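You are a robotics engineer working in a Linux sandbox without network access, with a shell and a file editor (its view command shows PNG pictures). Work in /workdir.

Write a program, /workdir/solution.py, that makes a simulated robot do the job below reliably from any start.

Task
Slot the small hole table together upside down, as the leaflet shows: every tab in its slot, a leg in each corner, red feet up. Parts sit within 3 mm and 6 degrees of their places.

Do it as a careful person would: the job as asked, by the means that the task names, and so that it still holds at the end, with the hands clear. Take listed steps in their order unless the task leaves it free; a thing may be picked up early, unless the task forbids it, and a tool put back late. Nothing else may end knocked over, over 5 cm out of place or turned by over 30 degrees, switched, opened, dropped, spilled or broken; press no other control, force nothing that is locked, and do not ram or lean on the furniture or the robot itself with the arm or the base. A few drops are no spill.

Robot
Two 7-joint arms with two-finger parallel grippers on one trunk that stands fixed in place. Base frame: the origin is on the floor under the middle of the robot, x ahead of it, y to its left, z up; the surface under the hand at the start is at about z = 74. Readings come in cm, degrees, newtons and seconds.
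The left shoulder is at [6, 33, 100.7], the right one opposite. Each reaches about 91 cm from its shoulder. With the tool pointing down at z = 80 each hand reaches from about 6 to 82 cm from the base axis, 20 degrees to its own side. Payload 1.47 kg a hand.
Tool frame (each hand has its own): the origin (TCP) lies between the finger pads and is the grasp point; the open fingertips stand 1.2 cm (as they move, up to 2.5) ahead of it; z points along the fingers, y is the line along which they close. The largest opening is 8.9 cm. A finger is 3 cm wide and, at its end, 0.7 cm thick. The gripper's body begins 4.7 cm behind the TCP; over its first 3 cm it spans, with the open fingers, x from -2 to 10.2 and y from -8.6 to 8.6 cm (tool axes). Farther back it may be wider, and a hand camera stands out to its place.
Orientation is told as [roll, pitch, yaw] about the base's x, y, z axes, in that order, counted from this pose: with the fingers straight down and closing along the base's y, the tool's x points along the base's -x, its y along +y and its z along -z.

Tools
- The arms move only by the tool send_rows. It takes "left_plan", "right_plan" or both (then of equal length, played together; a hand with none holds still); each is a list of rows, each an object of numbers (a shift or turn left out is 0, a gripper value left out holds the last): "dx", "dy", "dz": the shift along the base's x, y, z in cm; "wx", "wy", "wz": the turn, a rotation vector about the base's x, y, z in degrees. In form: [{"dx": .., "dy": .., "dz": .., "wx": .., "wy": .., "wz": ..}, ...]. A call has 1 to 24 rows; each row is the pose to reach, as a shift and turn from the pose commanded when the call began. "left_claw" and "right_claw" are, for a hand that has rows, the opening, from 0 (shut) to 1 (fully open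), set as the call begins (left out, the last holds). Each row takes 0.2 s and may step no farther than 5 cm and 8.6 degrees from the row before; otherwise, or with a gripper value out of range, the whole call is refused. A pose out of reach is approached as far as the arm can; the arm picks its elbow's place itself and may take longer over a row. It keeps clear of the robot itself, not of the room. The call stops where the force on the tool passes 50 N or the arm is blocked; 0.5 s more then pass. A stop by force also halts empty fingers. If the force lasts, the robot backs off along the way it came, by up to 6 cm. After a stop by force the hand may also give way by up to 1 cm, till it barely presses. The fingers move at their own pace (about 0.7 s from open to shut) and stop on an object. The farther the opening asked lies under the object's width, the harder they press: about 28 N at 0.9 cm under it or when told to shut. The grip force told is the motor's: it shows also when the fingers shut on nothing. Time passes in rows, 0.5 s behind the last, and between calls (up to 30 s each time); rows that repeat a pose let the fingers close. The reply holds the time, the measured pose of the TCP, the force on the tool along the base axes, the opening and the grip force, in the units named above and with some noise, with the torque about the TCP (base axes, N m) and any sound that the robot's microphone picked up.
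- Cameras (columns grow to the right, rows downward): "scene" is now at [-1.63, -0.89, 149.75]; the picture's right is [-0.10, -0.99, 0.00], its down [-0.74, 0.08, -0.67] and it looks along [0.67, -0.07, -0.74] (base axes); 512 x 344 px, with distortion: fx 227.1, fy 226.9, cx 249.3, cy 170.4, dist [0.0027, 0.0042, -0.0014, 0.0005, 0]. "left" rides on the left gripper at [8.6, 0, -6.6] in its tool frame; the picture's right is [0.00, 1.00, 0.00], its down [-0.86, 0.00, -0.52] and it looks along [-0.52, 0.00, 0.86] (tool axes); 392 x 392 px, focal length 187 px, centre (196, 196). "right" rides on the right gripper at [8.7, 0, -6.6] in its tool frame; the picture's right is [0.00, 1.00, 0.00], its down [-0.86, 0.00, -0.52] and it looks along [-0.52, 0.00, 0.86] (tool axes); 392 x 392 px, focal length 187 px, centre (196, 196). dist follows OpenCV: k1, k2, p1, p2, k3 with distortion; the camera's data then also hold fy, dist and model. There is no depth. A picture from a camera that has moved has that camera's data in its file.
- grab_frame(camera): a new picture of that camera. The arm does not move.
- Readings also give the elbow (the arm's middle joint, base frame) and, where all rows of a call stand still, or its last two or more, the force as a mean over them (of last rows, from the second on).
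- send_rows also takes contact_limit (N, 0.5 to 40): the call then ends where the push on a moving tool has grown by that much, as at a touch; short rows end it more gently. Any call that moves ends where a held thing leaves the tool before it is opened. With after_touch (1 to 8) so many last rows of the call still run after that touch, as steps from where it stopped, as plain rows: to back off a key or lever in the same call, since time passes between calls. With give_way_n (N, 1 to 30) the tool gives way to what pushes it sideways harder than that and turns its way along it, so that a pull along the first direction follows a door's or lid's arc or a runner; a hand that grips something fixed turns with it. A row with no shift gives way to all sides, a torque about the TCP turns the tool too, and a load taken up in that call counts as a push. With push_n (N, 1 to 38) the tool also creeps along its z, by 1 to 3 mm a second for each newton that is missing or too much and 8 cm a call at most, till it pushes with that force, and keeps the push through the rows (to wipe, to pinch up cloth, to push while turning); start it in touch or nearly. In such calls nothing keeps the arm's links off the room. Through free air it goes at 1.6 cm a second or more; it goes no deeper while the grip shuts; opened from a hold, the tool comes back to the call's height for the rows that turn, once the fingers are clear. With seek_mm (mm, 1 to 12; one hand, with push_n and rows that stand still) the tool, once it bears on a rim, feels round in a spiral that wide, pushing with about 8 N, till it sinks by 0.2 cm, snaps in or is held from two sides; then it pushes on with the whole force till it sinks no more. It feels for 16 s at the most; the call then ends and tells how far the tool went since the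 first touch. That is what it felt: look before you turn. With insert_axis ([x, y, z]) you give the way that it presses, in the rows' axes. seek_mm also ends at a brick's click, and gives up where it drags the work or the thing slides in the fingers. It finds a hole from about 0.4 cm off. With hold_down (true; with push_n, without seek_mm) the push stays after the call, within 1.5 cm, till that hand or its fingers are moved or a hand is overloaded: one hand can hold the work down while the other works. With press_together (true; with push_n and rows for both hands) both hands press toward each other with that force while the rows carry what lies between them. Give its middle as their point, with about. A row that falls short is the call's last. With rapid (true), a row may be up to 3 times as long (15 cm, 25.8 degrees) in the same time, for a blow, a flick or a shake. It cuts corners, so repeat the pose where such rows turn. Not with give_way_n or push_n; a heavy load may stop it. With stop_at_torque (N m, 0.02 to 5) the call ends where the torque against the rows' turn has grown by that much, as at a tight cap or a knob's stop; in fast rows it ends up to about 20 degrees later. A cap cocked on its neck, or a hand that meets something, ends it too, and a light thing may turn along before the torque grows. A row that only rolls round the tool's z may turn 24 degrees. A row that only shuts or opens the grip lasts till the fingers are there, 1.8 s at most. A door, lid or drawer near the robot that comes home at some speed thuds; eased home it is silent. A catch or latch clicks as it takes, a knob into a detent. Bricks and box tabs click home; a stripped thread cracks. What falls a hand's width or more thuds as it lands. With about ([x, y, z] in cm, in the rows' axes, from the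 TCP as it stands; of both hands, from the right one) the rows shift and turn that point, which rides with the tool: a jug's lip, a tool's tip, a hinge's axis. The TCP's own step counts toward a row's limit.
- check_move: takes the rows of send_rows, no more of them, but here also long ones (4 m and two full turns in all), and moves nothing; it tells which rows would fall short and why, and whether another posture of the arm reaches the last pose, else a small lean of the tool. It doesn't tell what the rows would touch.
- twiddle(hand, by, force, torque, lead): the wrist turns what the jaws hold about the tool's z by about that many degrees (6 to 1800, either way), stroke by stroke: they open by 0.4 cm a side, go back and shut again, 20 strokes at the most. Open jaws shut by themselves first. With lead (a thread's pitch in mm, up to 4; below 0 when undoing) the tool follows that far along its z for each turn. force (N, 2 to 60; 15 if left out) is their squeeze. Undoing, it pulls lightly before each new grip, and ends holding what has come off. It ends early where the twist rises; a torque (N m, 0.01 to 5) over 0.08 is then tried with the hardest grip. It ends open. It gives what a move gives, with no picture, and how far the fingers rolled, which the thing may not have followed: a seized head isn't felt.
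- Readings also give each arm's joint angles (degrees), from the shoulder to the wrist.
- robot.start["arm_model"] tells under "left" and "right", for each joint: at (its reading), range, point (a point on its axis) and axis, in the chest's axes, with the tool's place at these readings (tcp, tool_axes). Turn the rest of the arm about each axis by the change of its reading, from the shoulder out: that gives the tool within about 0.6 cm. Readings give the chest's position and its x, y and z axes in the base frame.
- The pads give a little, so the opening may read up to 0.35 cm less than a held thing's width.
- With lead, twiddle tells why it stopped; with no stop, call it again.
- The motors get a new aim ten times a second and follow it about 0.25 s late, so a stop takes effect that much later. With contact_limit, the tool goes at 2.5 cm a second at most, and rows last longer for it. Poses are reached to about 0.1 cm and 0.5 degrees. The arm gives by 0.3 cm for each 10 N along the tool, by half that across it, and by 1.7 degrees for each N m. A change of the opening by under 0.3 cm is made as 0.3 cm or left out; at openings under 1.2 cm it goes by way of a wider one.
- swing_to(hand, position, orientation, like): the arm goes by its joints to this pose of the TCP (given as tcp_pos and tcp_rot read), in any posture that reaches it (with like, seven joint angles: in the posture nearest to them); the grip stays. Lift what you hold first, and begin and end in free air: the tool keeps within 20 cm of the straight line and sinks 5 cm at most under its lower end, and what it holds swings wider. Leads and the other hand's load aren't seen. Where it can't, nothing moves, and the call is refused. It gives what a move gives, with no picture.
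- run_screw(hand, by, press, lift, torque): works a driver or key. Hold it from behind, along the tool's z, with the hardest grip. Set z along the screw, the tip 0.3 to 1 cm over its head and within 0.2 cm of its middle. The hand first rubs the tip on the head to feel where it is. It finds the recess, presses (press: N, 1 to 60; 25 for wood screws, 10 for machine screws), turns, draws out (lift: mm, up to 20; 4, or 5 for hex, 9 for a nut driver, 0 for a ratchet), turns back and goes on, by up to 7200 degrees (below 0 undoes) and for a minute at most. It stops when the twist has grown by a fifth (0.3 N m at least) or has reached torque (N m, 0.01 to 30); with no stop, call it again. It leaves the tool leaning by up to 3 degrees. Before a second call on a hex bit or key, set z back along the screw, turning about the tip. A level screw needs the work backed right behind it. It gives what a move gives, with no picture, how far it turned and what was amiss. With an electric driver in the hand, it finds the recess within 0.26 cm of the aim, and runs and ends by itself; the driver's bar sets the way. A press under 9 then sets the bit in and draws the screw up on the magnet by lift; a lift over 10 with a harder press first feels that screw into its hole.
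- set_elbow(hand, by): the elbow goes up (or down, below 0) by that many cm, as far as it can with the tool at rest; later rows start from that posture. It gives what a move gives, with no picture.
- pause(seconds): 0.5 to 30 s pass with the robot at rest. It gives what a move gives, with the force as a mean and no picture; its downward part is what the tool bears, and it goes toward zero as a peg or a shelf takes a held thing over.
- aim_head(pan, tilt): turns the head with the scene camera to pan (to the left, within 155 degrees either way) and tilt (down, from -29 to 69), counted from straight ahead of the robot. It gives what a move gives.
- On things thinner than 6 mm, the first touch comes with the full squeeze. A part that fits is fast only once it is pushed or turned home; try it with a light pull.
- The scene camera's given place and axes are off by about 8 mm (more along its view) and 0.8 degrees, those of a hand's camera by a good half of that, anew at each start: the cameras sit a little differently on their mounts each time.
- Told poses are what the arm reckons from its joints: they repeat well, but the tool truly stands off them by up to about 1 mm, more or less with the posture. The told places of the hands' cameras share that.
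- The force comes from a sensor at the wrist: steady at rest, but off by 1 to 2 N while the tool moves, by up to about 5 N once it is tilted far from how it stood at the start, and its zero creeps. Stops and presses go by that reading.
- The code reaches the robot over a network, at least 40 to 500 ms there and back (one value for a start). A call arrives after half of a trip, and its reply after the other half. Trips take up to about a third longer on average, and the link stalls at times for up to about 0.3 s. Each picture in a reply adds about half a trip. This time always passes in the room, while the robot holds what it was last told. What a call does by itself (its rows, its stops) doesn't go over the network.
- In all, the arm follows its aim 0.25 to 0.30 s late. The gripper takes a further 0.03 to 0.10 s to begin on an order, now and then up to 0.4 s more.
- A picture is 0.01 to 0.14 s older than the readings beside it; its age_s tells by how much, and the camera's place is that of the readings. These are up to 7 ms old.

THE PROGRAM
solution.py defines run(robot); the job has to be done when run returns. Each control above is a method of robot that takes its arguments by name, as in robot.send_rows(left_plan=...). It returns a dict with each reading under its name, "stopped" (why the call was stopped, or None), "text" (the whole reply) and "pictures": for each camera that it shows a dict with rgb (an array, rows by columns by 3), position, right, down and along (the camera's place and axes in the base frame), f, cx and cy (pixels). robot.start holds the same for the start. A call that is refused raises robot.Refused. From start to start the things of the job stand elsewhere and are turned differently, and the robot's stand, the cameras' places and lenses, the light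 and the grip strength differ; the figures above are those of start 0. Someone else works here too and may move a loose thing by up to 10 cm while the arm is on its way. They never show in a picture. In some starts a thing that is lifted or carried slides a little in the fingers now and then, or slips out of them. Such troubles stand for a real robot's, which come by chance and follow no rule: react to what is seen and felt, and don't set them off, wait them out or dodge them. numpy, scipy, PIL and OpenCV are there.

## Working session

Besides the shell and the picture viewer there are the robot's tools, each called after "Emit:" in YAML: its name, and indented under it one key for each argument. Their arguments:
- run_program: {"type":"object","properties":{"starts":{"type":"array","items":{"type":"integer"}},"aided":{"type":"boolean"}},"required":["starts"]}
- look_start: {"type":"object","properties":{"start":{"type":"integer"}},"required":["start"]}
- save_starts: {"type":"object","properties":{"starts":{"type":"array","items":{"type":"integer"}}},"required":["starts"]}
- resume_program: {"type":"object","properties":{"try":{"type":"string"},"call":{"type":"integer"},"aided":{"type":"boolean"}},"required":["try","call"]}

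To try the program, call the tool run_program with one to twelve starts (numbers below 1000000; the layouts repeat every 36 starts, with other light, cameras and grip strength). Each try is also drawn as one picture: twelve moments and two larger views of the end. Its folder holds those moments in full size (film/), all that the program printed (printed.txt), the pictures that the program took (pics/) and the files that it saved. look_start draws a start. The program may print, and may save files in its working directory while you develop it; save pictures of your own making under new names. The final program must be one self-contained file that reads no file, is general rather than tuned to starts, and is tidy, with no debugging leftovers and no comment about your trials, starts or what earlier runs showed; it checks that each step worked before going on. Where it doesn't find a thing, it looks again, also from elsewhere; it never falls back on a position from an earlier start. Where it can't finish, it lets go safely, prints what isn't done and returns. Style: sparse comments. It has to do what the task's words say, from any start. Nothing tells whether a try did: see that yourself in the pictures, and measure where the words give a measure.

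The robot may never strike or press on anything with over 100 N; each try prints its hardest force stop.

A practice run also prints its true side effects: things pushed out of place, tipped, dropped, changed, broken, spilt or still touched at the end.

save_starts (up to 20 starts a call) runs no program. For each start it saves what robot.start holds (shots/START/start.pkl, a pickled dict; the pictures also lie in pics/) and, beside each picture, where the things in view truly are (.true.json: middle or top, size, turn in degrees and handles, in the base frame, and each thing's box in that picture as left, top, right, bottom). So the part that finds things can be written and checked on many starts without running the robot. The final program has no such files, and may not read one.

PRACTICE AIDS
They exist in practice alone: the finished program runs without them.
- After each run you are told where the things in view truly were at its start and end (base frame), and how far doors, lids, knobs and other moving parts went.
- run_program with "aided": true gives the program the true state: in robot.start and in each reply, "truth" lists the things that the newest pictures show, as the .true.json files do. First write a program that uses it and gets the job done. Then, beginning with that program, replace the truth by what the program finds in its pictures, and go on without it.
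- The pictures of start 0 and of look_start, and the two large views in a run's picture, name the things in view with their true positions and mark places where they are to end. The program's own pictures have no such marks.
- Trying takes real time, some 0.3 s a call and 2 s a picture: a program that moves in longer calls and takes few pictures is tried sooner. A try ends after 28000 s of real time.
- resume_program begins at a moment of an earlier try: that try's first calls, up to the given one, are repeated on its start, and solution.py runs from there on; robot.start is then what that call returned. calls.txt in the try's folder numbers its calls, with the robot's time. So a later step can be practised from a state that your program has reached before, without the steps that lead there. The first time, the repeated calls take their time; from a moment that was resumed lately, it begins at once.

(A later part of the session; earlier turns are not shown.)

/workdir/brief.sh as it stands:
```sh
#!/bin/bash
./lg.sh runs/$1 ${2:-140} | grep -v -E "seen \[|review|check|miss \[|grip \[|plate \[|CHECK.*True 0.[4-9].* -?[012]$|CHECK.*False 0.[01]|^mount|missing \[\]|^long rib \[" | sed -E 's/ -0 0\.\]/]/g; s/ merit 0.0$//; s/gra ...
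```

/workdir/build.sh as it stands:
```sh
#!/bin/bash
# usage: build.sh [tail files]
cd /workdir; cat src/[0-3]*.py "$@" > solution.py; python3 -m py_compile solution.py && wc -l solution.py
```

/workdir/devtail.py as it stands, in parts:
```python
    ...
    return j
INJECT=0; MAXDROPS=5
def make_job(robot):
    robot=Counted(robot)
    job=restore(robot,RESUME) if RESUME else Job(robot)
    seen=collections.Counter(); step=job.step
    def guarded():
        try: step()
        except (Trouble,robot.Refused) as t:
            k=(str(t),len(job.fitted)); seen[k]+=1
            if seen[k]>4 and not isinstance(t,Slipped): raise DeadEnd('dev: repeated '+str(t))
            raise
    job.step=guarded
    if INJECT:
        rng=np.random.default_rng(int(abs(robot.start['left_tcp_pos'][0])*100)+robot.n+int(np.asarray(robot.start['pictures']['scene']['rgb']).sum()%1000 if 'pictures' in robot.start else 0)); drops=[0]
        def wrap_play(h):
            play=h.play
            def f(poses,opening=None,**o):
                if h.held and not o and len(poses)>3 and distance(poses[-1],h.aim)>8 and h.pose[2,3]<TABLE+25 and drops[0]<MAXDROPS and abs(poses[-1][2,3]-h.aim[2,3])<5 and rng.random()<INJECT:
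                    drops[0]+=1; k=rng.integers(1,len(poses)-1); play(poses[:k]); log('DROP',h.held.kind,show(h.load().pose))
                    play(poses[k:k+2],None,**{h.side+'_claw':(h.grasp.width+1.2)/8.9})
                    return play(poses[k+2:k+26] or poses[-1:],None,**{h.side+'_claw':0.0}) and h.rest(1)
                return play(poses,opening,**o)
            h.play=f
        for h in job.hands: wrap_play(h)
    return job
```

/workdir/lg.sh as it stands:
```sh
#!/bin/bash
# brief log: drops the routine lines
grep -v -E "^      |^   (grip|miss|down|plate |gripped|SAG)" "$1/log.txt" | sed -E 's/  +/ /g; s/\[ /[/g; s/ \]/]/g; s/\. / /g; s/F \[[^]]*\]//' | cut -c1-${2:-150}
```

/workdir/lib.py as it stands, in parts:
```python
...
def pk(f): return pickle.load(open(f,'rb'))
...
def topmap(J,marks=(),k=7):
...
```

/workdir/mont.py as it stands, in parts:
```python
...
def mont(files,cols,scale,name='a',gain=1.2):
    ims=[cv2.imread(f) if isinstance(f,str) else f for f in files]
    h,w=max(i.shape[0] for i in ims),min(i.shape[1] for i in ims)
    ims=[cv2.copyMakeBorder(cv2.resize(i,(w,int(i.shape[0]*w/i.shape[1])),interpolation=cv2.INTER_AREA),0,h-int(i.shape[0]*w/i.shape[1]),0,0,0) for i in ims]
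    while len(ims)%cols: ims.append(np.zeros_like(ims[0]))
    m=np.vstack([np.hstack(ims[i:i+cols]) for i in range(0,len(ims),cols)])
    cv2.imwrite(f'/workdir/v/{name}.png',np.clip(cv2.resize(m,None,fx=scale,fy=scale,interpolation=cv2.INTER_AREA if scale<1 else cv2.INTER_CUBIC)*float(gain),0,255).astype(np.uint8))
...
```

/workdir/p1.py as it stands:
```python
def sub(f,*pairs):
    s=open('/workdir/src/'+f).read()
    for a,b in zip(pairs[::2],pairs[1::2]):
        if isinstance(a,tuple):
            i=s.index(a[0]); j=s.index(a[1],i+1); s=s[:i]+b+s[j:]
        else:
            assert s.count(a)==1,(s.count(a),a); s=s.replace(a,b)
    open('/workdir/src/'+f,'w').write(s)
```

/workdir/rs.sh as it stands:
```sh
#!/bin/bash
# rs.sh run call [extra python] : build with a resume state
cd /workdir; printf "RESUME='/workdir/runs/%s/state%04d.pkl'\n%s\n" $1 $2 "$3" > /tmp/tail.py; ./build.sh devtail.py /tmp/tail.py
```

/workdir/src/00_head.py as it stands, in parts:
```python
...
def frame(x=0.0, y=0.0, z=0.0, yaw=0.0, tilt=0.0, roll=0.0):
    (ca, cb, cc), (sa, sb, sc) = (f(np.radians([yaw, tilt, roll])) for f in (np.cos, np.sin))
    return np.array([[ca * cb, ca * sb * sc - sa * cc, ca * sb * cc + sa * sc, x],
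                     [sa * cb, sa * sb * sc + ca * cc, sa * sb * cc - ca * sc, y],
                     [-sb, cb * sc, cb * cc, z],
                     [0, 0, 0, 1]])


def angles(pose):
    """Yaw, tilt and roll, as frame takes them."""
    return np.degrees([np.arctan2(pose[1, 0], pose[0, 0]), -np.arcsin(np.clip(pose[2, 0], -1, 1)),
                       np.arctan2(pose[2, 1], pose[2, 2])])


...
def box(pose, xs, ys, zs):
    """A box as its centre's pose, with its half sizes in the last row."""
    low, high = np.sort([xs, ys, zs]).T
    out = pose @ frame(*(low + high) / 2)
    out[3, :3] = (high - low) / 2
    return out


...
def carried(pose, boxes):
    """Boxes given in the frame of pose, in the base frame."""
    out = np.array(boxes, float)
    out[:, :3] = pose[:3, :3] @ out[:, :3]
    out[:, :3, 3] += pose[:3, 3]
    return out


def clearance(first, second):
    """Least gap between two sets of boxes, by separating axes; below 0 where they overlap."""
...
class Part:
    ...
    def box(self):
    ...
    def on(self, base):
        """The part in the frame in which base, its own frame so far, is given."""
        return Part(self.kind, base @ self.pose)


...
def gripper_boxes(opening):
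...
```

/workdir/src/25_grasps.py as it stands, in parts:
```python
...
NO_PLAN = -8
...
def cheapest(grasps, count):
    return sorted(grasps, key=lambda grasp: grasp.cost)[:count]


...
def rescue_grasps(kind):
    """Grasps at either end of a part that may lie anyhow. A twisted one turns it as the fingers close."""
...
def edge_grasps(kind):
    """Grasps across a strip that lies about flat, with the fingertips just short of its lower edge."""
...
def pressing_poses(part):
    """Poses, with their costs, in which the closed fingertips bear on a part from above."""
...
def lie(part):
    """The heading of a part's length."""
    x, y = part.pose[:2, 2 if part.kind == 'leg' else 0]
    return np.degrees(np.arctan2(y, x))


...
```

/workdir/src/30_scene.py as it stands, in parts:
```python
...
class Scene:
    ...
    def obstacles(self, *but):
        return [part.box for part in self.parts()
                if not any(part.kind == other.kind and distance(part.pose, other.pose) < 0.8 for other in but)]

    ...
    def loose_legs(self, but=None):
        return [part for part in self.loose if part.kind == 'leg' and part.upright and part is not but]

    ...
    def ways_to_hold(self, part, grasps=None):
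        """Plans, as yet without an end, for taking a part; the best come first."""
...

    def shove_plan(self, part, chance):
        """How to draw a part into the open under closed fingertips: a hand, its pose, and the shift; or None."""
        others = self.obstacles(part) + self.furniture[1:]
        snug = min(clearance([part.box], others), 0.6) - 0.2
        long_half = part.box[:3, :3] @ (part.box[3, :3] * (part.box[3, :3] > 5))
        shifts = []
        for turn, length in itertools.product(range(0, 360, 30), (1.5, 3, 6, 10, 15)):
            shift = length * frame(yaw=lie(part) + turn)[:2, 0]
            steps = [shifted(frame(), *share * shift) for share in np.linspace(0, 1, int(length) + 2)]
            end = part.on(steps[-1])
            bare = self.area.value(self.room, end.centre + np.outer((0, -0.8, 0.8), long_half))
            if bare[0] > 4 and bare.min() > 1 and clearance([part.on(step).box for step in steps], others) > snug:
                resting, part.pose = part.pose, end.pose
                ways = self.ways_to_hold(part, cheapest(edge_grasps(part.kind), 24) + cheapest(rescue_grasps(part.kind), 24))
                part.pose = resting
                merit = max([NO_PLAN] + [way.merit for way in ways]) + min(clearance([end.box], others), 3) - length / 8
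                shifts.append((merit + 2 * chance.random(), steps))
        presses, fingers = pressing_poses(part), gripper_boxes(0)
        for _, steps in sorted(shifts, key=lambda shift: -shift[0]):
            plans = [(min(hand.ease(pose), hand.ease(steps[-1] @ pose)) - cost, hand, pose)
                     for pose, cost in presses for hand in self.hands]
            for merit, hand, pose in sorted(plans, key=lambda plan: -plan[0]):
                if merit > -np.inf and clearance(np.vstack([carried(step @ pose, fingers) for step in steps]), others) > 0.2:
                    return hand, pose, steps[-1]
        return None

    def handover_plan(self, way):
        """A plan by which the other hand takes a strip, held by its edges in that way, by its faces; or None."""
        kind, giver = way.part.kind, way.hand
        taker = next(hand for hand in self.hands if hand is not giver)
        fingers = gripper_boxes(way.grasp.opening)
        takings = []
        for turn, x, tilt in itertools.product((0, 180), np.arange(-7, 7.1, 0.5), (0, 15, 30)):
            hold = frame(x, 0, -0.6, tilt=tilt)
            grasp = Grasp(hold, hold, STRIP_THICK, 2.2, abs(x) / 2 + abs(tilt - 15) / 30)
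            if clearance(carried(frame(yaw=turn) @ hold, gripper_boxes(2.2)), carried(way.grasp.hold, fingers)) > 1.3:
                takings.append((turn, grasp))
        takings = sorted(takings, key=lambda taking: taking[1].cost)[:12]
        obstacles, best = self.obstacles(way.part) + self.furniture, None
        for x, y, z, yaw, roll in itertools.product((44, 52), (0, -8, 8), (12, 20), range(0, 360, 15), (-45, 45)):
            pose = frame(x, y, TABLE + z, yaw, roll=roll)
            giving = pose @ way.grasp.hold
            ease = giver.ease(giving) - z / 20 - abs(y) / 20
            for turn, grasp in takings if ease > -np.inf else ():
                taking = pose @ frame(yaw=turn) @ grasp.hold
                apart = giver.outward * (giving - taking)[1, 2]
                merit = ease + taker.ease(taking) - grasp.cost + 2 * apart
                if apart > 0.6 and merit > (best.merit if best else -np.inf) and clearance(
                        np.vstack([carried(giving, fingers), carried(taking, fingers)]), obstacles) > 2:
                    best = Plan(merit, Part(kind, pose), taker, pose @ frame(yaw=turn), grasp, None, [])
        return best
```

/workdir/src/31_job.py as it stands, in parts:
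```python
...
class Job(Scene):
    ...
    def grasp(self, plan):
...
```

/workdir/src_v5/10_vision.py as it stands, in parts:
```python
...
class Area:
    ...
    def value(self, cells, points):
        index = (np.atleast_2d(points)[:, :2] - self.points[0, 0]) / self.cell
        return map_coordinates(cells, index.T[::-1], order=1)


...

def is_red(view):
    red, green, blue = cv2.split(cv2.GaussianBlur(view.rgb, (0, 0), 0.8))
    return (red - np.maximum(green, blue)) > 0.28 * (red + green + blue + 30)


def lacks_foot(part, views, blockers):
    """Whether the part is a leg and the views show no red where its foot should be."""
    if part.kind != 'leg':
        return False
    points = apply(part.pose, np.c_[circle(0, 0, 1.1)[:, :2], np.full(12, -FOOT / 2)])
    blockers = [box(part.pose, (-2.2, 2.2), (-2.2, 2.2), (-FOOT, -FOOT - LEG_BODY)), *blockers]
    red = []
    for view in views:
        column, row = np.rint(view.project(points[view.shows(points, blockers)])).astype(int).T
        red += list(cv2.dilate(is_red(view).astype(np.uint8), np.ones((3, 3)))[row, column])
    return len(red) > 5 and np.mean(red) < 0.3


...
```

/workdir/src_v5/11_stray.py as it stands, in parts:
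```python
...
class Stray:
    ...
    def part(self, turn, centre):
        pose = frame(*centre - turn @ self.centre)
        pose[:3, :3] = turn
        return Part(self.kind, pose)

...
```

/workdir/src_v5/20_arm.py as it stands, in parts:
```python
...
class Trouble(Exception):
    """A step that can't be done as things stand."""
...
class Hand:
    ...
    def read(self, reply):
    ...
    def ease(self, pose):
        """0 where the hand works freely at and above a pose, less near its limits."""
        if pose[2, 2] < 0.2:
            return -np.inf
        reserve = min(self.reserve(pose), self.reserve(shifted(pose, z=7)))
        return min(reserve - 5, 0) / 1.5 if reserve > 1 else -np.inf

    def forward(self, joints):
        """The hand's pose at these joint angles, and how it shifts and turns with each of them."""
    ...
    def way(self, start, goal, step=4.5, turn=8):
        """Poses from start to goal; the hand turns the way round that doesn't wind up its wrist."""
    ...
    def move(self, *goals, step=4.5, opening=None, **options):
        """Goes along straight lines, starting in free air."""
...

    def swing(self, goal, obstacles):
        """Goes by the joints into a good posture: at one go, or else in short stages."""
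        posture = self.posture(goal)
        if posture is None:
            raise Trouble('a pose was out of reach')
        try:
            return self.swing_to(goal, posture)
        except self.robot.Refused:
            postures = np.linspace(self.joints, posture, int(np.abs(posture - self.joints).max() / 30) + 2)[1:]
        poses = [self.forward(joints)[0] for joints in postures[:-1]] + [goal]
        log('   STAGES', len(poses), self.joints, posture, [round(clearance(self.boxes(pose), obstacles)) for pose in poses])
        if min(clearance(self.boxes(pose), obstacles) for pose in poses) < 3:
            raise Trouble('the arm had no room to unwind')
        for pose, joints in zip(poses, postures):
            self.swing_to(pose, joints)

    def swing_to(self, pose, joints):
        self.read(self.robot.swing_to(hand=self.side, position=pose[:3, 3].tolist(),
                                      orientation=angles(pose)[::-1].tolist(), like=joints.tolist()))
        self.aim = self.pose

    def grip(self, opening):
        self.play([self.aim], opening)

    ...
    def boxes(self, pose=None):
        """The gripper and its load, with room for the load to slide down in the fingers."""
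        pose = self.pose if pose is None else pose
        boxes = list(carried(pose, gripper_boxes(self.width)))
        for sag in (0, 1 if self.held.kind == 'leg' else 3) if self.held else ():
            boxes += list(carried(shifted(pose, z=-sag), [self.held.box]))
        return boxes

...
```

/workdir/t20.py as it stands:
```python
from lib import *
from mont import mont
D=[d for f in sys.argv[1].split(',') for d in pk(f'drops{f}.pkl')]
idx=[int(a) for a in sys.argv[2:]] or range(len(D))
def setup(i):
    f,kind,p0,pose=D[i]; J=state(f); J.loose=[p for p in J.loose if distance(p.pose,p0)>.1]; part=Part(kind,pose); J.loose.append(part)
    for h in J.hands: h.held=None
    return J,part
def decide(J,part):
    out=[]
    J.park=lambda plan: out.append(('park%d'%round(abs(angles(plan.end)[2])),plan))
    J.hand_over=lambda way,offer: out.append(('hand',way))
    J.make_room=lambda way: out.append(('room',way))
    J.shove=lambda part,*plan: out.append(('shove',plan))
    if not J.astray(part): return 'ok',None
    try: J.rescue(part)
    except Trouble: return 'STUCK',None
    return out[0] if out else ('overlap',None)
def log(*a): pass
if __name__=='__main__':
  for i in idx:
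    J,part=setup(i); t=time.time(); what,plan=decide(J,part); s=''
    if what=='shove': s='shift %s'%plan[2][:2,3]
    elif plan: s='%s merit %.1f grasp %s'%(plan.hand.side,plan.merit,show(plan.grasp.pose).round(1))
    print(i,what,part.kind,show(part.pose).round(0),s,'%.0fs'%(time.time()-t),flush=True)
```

```bash
cd /workdir && python3 - <<'E'
from p1 import sub
sub('10_vision.py',"def is_red(view):","def is_red(view, level=0.28):",
"> 0.28 * (red + green + blue + 30)","> level * (red + green + blue + 30)",
"cv2.dilate(is_red(view).astype(np.uint8), np.ones((3, 3)))","cv2.dilate(is_red(view, 0.17).astype(np.uint8), np.ones((3, 3)))")
sub('20_arm.py',("    def swing(self, goal, obstacles):","    def grip(self"),'''    def swing(self, goal, obstacles):
        """Goes by the joints into a good posture. Where that is refused, rows first lead the arm part of the way."""
        posture = self.posture(goal)
        for _ in range(0 if posture is None else 6):
            try:
                self.read(self.robot.swing_to(hand=self.side, position=goal[:3, 3].tolist(),
                                              orientation=angles(goal)[::-1].tolist(), like=posture.tolist()))
                self.aim = self.pose
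                return
            except self.robot.Refused:
                postures = np.linspace(self.joints, posture, int(np.abs(posture - self.joints).sum() / 9) + 2)
                poses = [self.forward(joints)[0] for joints in postures[4:21:4]]
                log('   STAGES', len(postures), self.joints, posture, [round(clearance(self.boxes(pose), obstacles)) for pose in poses])
                if not poses or min(clearance(self.boxes(pose), obstacles) for pose in poses) < 3:
                    break
                self.move(*poses)
        raise Trouble('the arm could not unwind')

''')
E
cat > t21.py <<'E'
import sys
which=[a.split(':') for a in sys.argv[1:]]; sys.argv=['x','1']
import t20
from t20 import *
ims=[]
for f,i in which:
    t20.D=pk(f'drops{f}.pkl'); J,part=setup(int(i)); what,plan=decide(J,part); marks=[part.box]
    if what=='shove': marks+=list(carried(plan[1],gripper_boxes(0)[4:6]))+[part.on(plan[2]).box]
    elif plan: marks+=list(carried(plan.start@plan.grasp.pose,gripper_boxes(plan.grasp.opening)))
    print(f,i,what,part.centre); im=topmap(J,marks,6)[120:480,60:540]; cv2.putText(im:=im.copy(),f'{f}:{i} {what}',(5,20),0,.6,(255,255,255),2); ims.append(im[...,::-1].copy())
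mont(ims,3,1,gain=1)
E
python3 t21.py 1:105 2:103 1:68 2:96 2:109 1:171 | grep -v RESC; ./rs.sh 033_start62 468
```

```text
1 105 STUCK [48.43  9.15 76.  ]
2 103 STUCK [86.34  0.26 76.  ]
1 68 shove [78.16 12.16 74.8 ]
2 96 shove [77.29  2.36 74.51]
2 109 shove [ 63.38 -11.03  76.  ]
1 171 shove [48.87 10.9  76.6 ]
2105 solution.py
```

View /workdir/v/a.png

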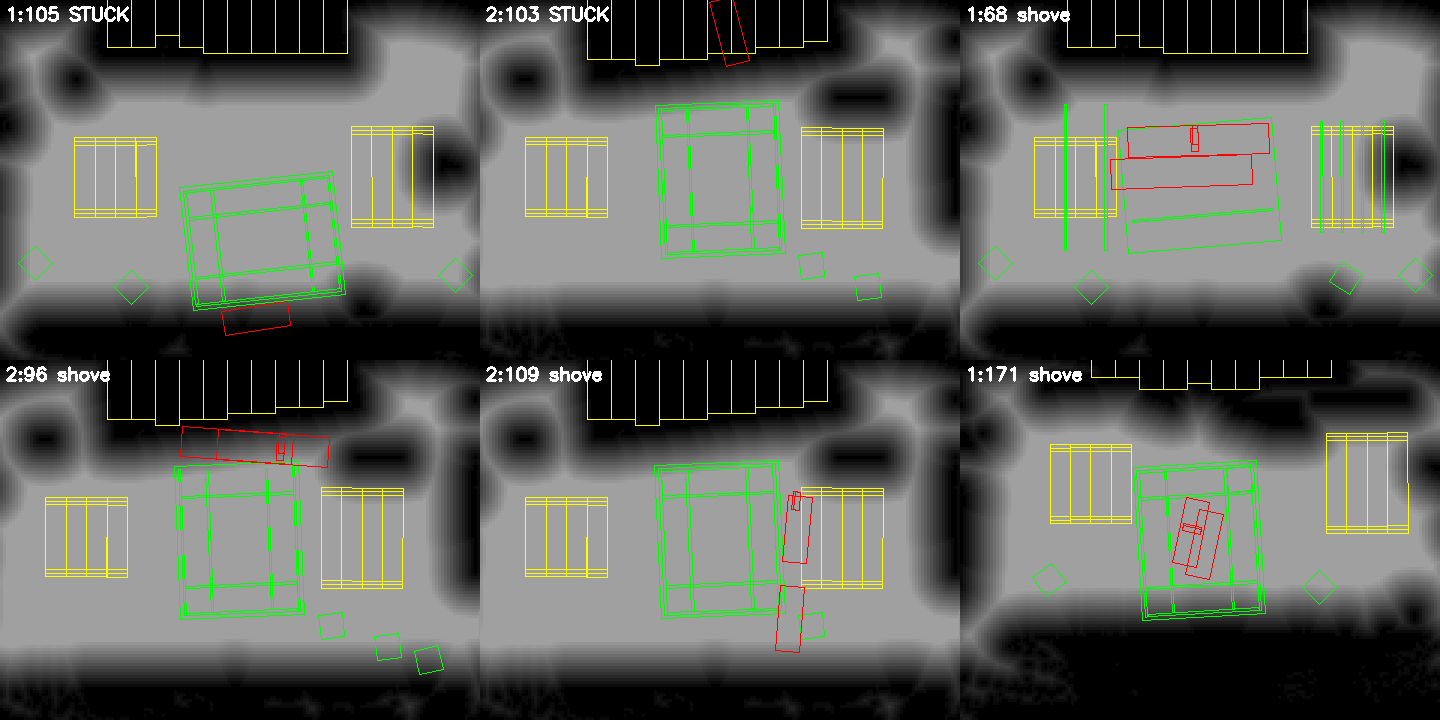

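```bash
cd /workdir && python3 - <<'E'
from p1 import sub
sub('30_scene.py',("    def shove_plan(self, part, chance):","    def handover_plan"),'''    def shove_plan(self, part, chance):
        """How to draw a part into the open under closed fingertips: a hand, its pose, and the shift; or None."""
        others, legs = self.obstacles(part) + self.furniture[1:], [leg.box for leg in self.loose_legs(part)]
        long_half = part.box[:3, :3] @ (part.box[3, :3] * (part.box[3, :3] > 5))

        def margins(moved):
            bare = self.area.value(self.room, moved.centre + np.outer((0, -0.8, 0.8), long_half))
            return np.minimum([clearance([moved.box], others), clearance([moved.box], legs), *bare], (0.6, 1.5, 4, 1, 1))

        least, shifts = margins(part) - (0.2, 0.2, 0.6, 0.6, 0.6), []
        grasps = cheapest(edge_grasps(part.kind), 24) + cheapest(rescue_grasps(part.kind), 24)
        for turn, length in itertools.product(range(0, 360, 30), (1.5, 3, 6, 10, 15)):
            steps = [frame(*far * frame(yaw=lie(part) + turn)[:2, 0]) for far in np.linspace(0, length, int(length) + 2)]
            if all((margins(part.on(step)) > least).all() for step in steps):
                resting, part.pose = part.pose, steps[-1] @ part.pose
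                merit = max([NO_PLAN] + [way.merit for way in self.ways_to_hold(part, grasps)])
                merit += min(clearance([part.box], others), 3) + margins(part)[2] - length / 8
                part.pose = resting
                shifts.append((merit + 2 * chance.random(), steps))
        presses, fingers = pressing_poses(part), gripper_boxes(0)
        for _, steps in sorted(shifts, key=lambda shift: -shift[0]):
            plans = [(min(hand.ease(pose), hand.ease(steps[-1] @ pose)) - cost, hand, pose)
                     for pose, cost in presses for hand in self.hands]
            for merit, hand, pose in sorted(plans, key=lambda plan: -plan[0]):
                if merit > -np.inf and clearance(np.vstack([carried(step @ pose, fingers) for step in steps]), others) > 0.2:
                    return hand, pose, steps[-1]
        return None

''')
E
python3 t21.py 1:105 2:109 2:96 | grep -v RESC; ./rs.sh 033_start62 468
```

```text
1 105 shove [48.43  9.15 76.  ]
2 109 shove [ 63.38 -11.03  76.  ]
2 96 shove [77.29  2.36 74.51]
2107 solution.py
```

Emit:
resume_program:
  try: "033_start62"
  call: 468

```text
start 62: the program ran to its end; ended at 1055 s after 194 calls; force stops 0; side effects: none; picture: runs/034_start62/film.png
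truly, at the start (base frame, cm): slotted hole plate middle [67.3, 6.2, 74.3], turned -85.0 degrees; long rib middle [67.0, 32.6, 76.9], turned 0.0 degrees; long apron middle [67.0, 29.2, 76.9], turned 0.0 degrees; long rib middle [67.0, 25.8, 76.9], turned 0.0 degrees; long apron middle [67.0, 22.4, 76.9], turned 0.0 degrees; cross rib middle [67.0, -13.4, 76.9], turned 0.0 degrees; short apron middle [67.0, -16.8, 76.9], turned 0.0 degrees; cross rib middle [67.0, -20.2, 76.9], turned 0.0 degrees; short apron middle [67.0, -23.6, 76.9], turned 0.0 degrees; square tube leg middle [51.7, -9.8, 79.5], turned 164.0 degrees; square tube leg middle [59.5, -31.8, 79.5], turned -22.0 degrees; square tube leg middle [49.2, 6.5, 79.5], turned -49.0 degrees; square tube leg middle [49.6, -20.7, 79.5], turned -59.0 degrees
truly, at the end (base frame, cm): slotted hole plate middle [62.2, 6.6, 74.3], turned -85.0 degrees; long rib middle [57.2, 6.2, 76.6], turned -84.0 degrees; long apron middle [71.6, 7.6, 76.6], turned -85.0 degrees; long rib middle [67.2, 7.1, 76.6], turned -85.0 degrees; long apron middle [52.7, 5.7, 76.6], turned -85.0 degrees; cross rib middle [62.9, -0.8, 76.6], turned 5.0 degrees; short apron middle [61.0, 18.6, 76.6], turned 6.0 degrees; cross rib middle [61.5, 14.1, 76.6], turned 5.0 degrees; short apron middle [63.4, -5.3, 76.6], turned 5.0 degrees; square tube leg middle [55.9, -3.7, 80.1], turned 5.0 degrees; square tube leg middle [54.0, 15.7, 80.1], turned 5.0 degrees; square tube leg middle [68.5, 17.1, 80.1], turned -84.0 degrees; square tube leg middle [70.3, -2.4, 80.1], turned -175.0 degrees; blue hose middle [53.5, 54.6, 74.5]; knurled nut middle [57.6, -53.0, 74.8], turned -90.0 degrees; knurled nut middle [57.6, -60.0, 74.8], turned -90.0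 degrees
The table is assembled.
```

```bash
cd /workdir; ./brief.sh 034_start62 240 | cut -c1-2200; grep STAGES runs/034_start62/log.txt | cut -c1-200
```

```text
468:RESCUE leg [56 -32 76 -152 0 -90.]|park at [45 -15 76 -90 -90 45.]|take leg right [56 -32 76 -155 -90 -87] grasp [0 0 -8 0 -75 180.] merit -1| SWING to [51 -21 90 135 -13 -0.] joints [40 60 -67 71 -126 -94 175] from [51 -22 89 162 -13 0.] T [-0 -0 -0] w 4 | STAGES 77 [40 59 -68 71 -126 -94 175] [-19 4 29 100 9 83 53] [10, 10, 10, 10, 12]| STAGES 60 [30 50 -53 78 -84 -53 144] [-19 4 29 100 9 83 53] [16, 19, 21, 23, 24]| FOUND ('leg', array([45, -15, 76, 45 , 0 , -90.]), 0, 0)|502:RESCUE leg [45 -15 76 45 0 -90.]|park at [49 -17 85 180]|take leg right [45 -15 76 -155 90 68] grasp [-0 0 -3 0 -30 0.] merit -0|518:take leg left [53 40 85 135] | FITTED leg|551:take leg right [47 -33 84 -118 0 -0.] | FITTED leg|582:take leg right [49 -17 85 180] | FITTED leg|612: CHECK long apron True 0 -9|623:STRAIGHTEN long apron 10|646:DONE|
   STAGES 77 [  40.9   59.6  -68.1   71.9 -126.9  -94.5  175.4] [-19.82   4.4   29.58 100.84   9.03  83.32  53.28] [10, 10, 10, 10, 12]
   STAGES 60 [ 30.7  50.  -53.8  78.9 -84.2 -53.8 144.2] [-19.82   4.4   29.58 100.84   9.03  83.32  53.28] [16, 19, 21, 23, 24]
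```

```bash
cd /workdir && python3 - <<'E'
s=open('devtail.py').read()
i=s.index('    if INJECT:'); j=s.index('    return job',i)
s=s[:i]+s[j:]; s=s.replace('INJECT=0; MAXDROPS=5\n','')
open('devtail.py','w').write(s)
E
tail -16 devtail.py; ./build.sh devtail.py; grep -c INJECT solution.py
```

```text
    j.loose,j.slots,j.missing=([Part(*p) for p in d[k]] for k in ('loose','slots','missing'))
    j.area=Area.__new__(Area); j.area.__dict__=d['area']; j.room=d['room']
    for h,v in zip(j.hands,d['hands']): h.__dict__.update(v); h.held=h.held and Part(*h.held); h.grasp=h.grasp and Grasp(*h.grasp)
    return j
def make_job(robot):
    robot=Counted(robot)
    job=restore(robot,RESUME) if RESUME else Job(robot)
    seen=collections.Counter(); step=job.step
    def guarded():
        try: step()
        except (Trouble,robot.Refused) as t:
            k=(str(t),len(job.fitted)); seen[k]+=1
            if seen[k]>4 and not isinstance(t,Slipped): raise DeadEnd('dev: repeated '+str(t))
            raise
    job.step=guarded
    return job
2092 solution.py
0
```

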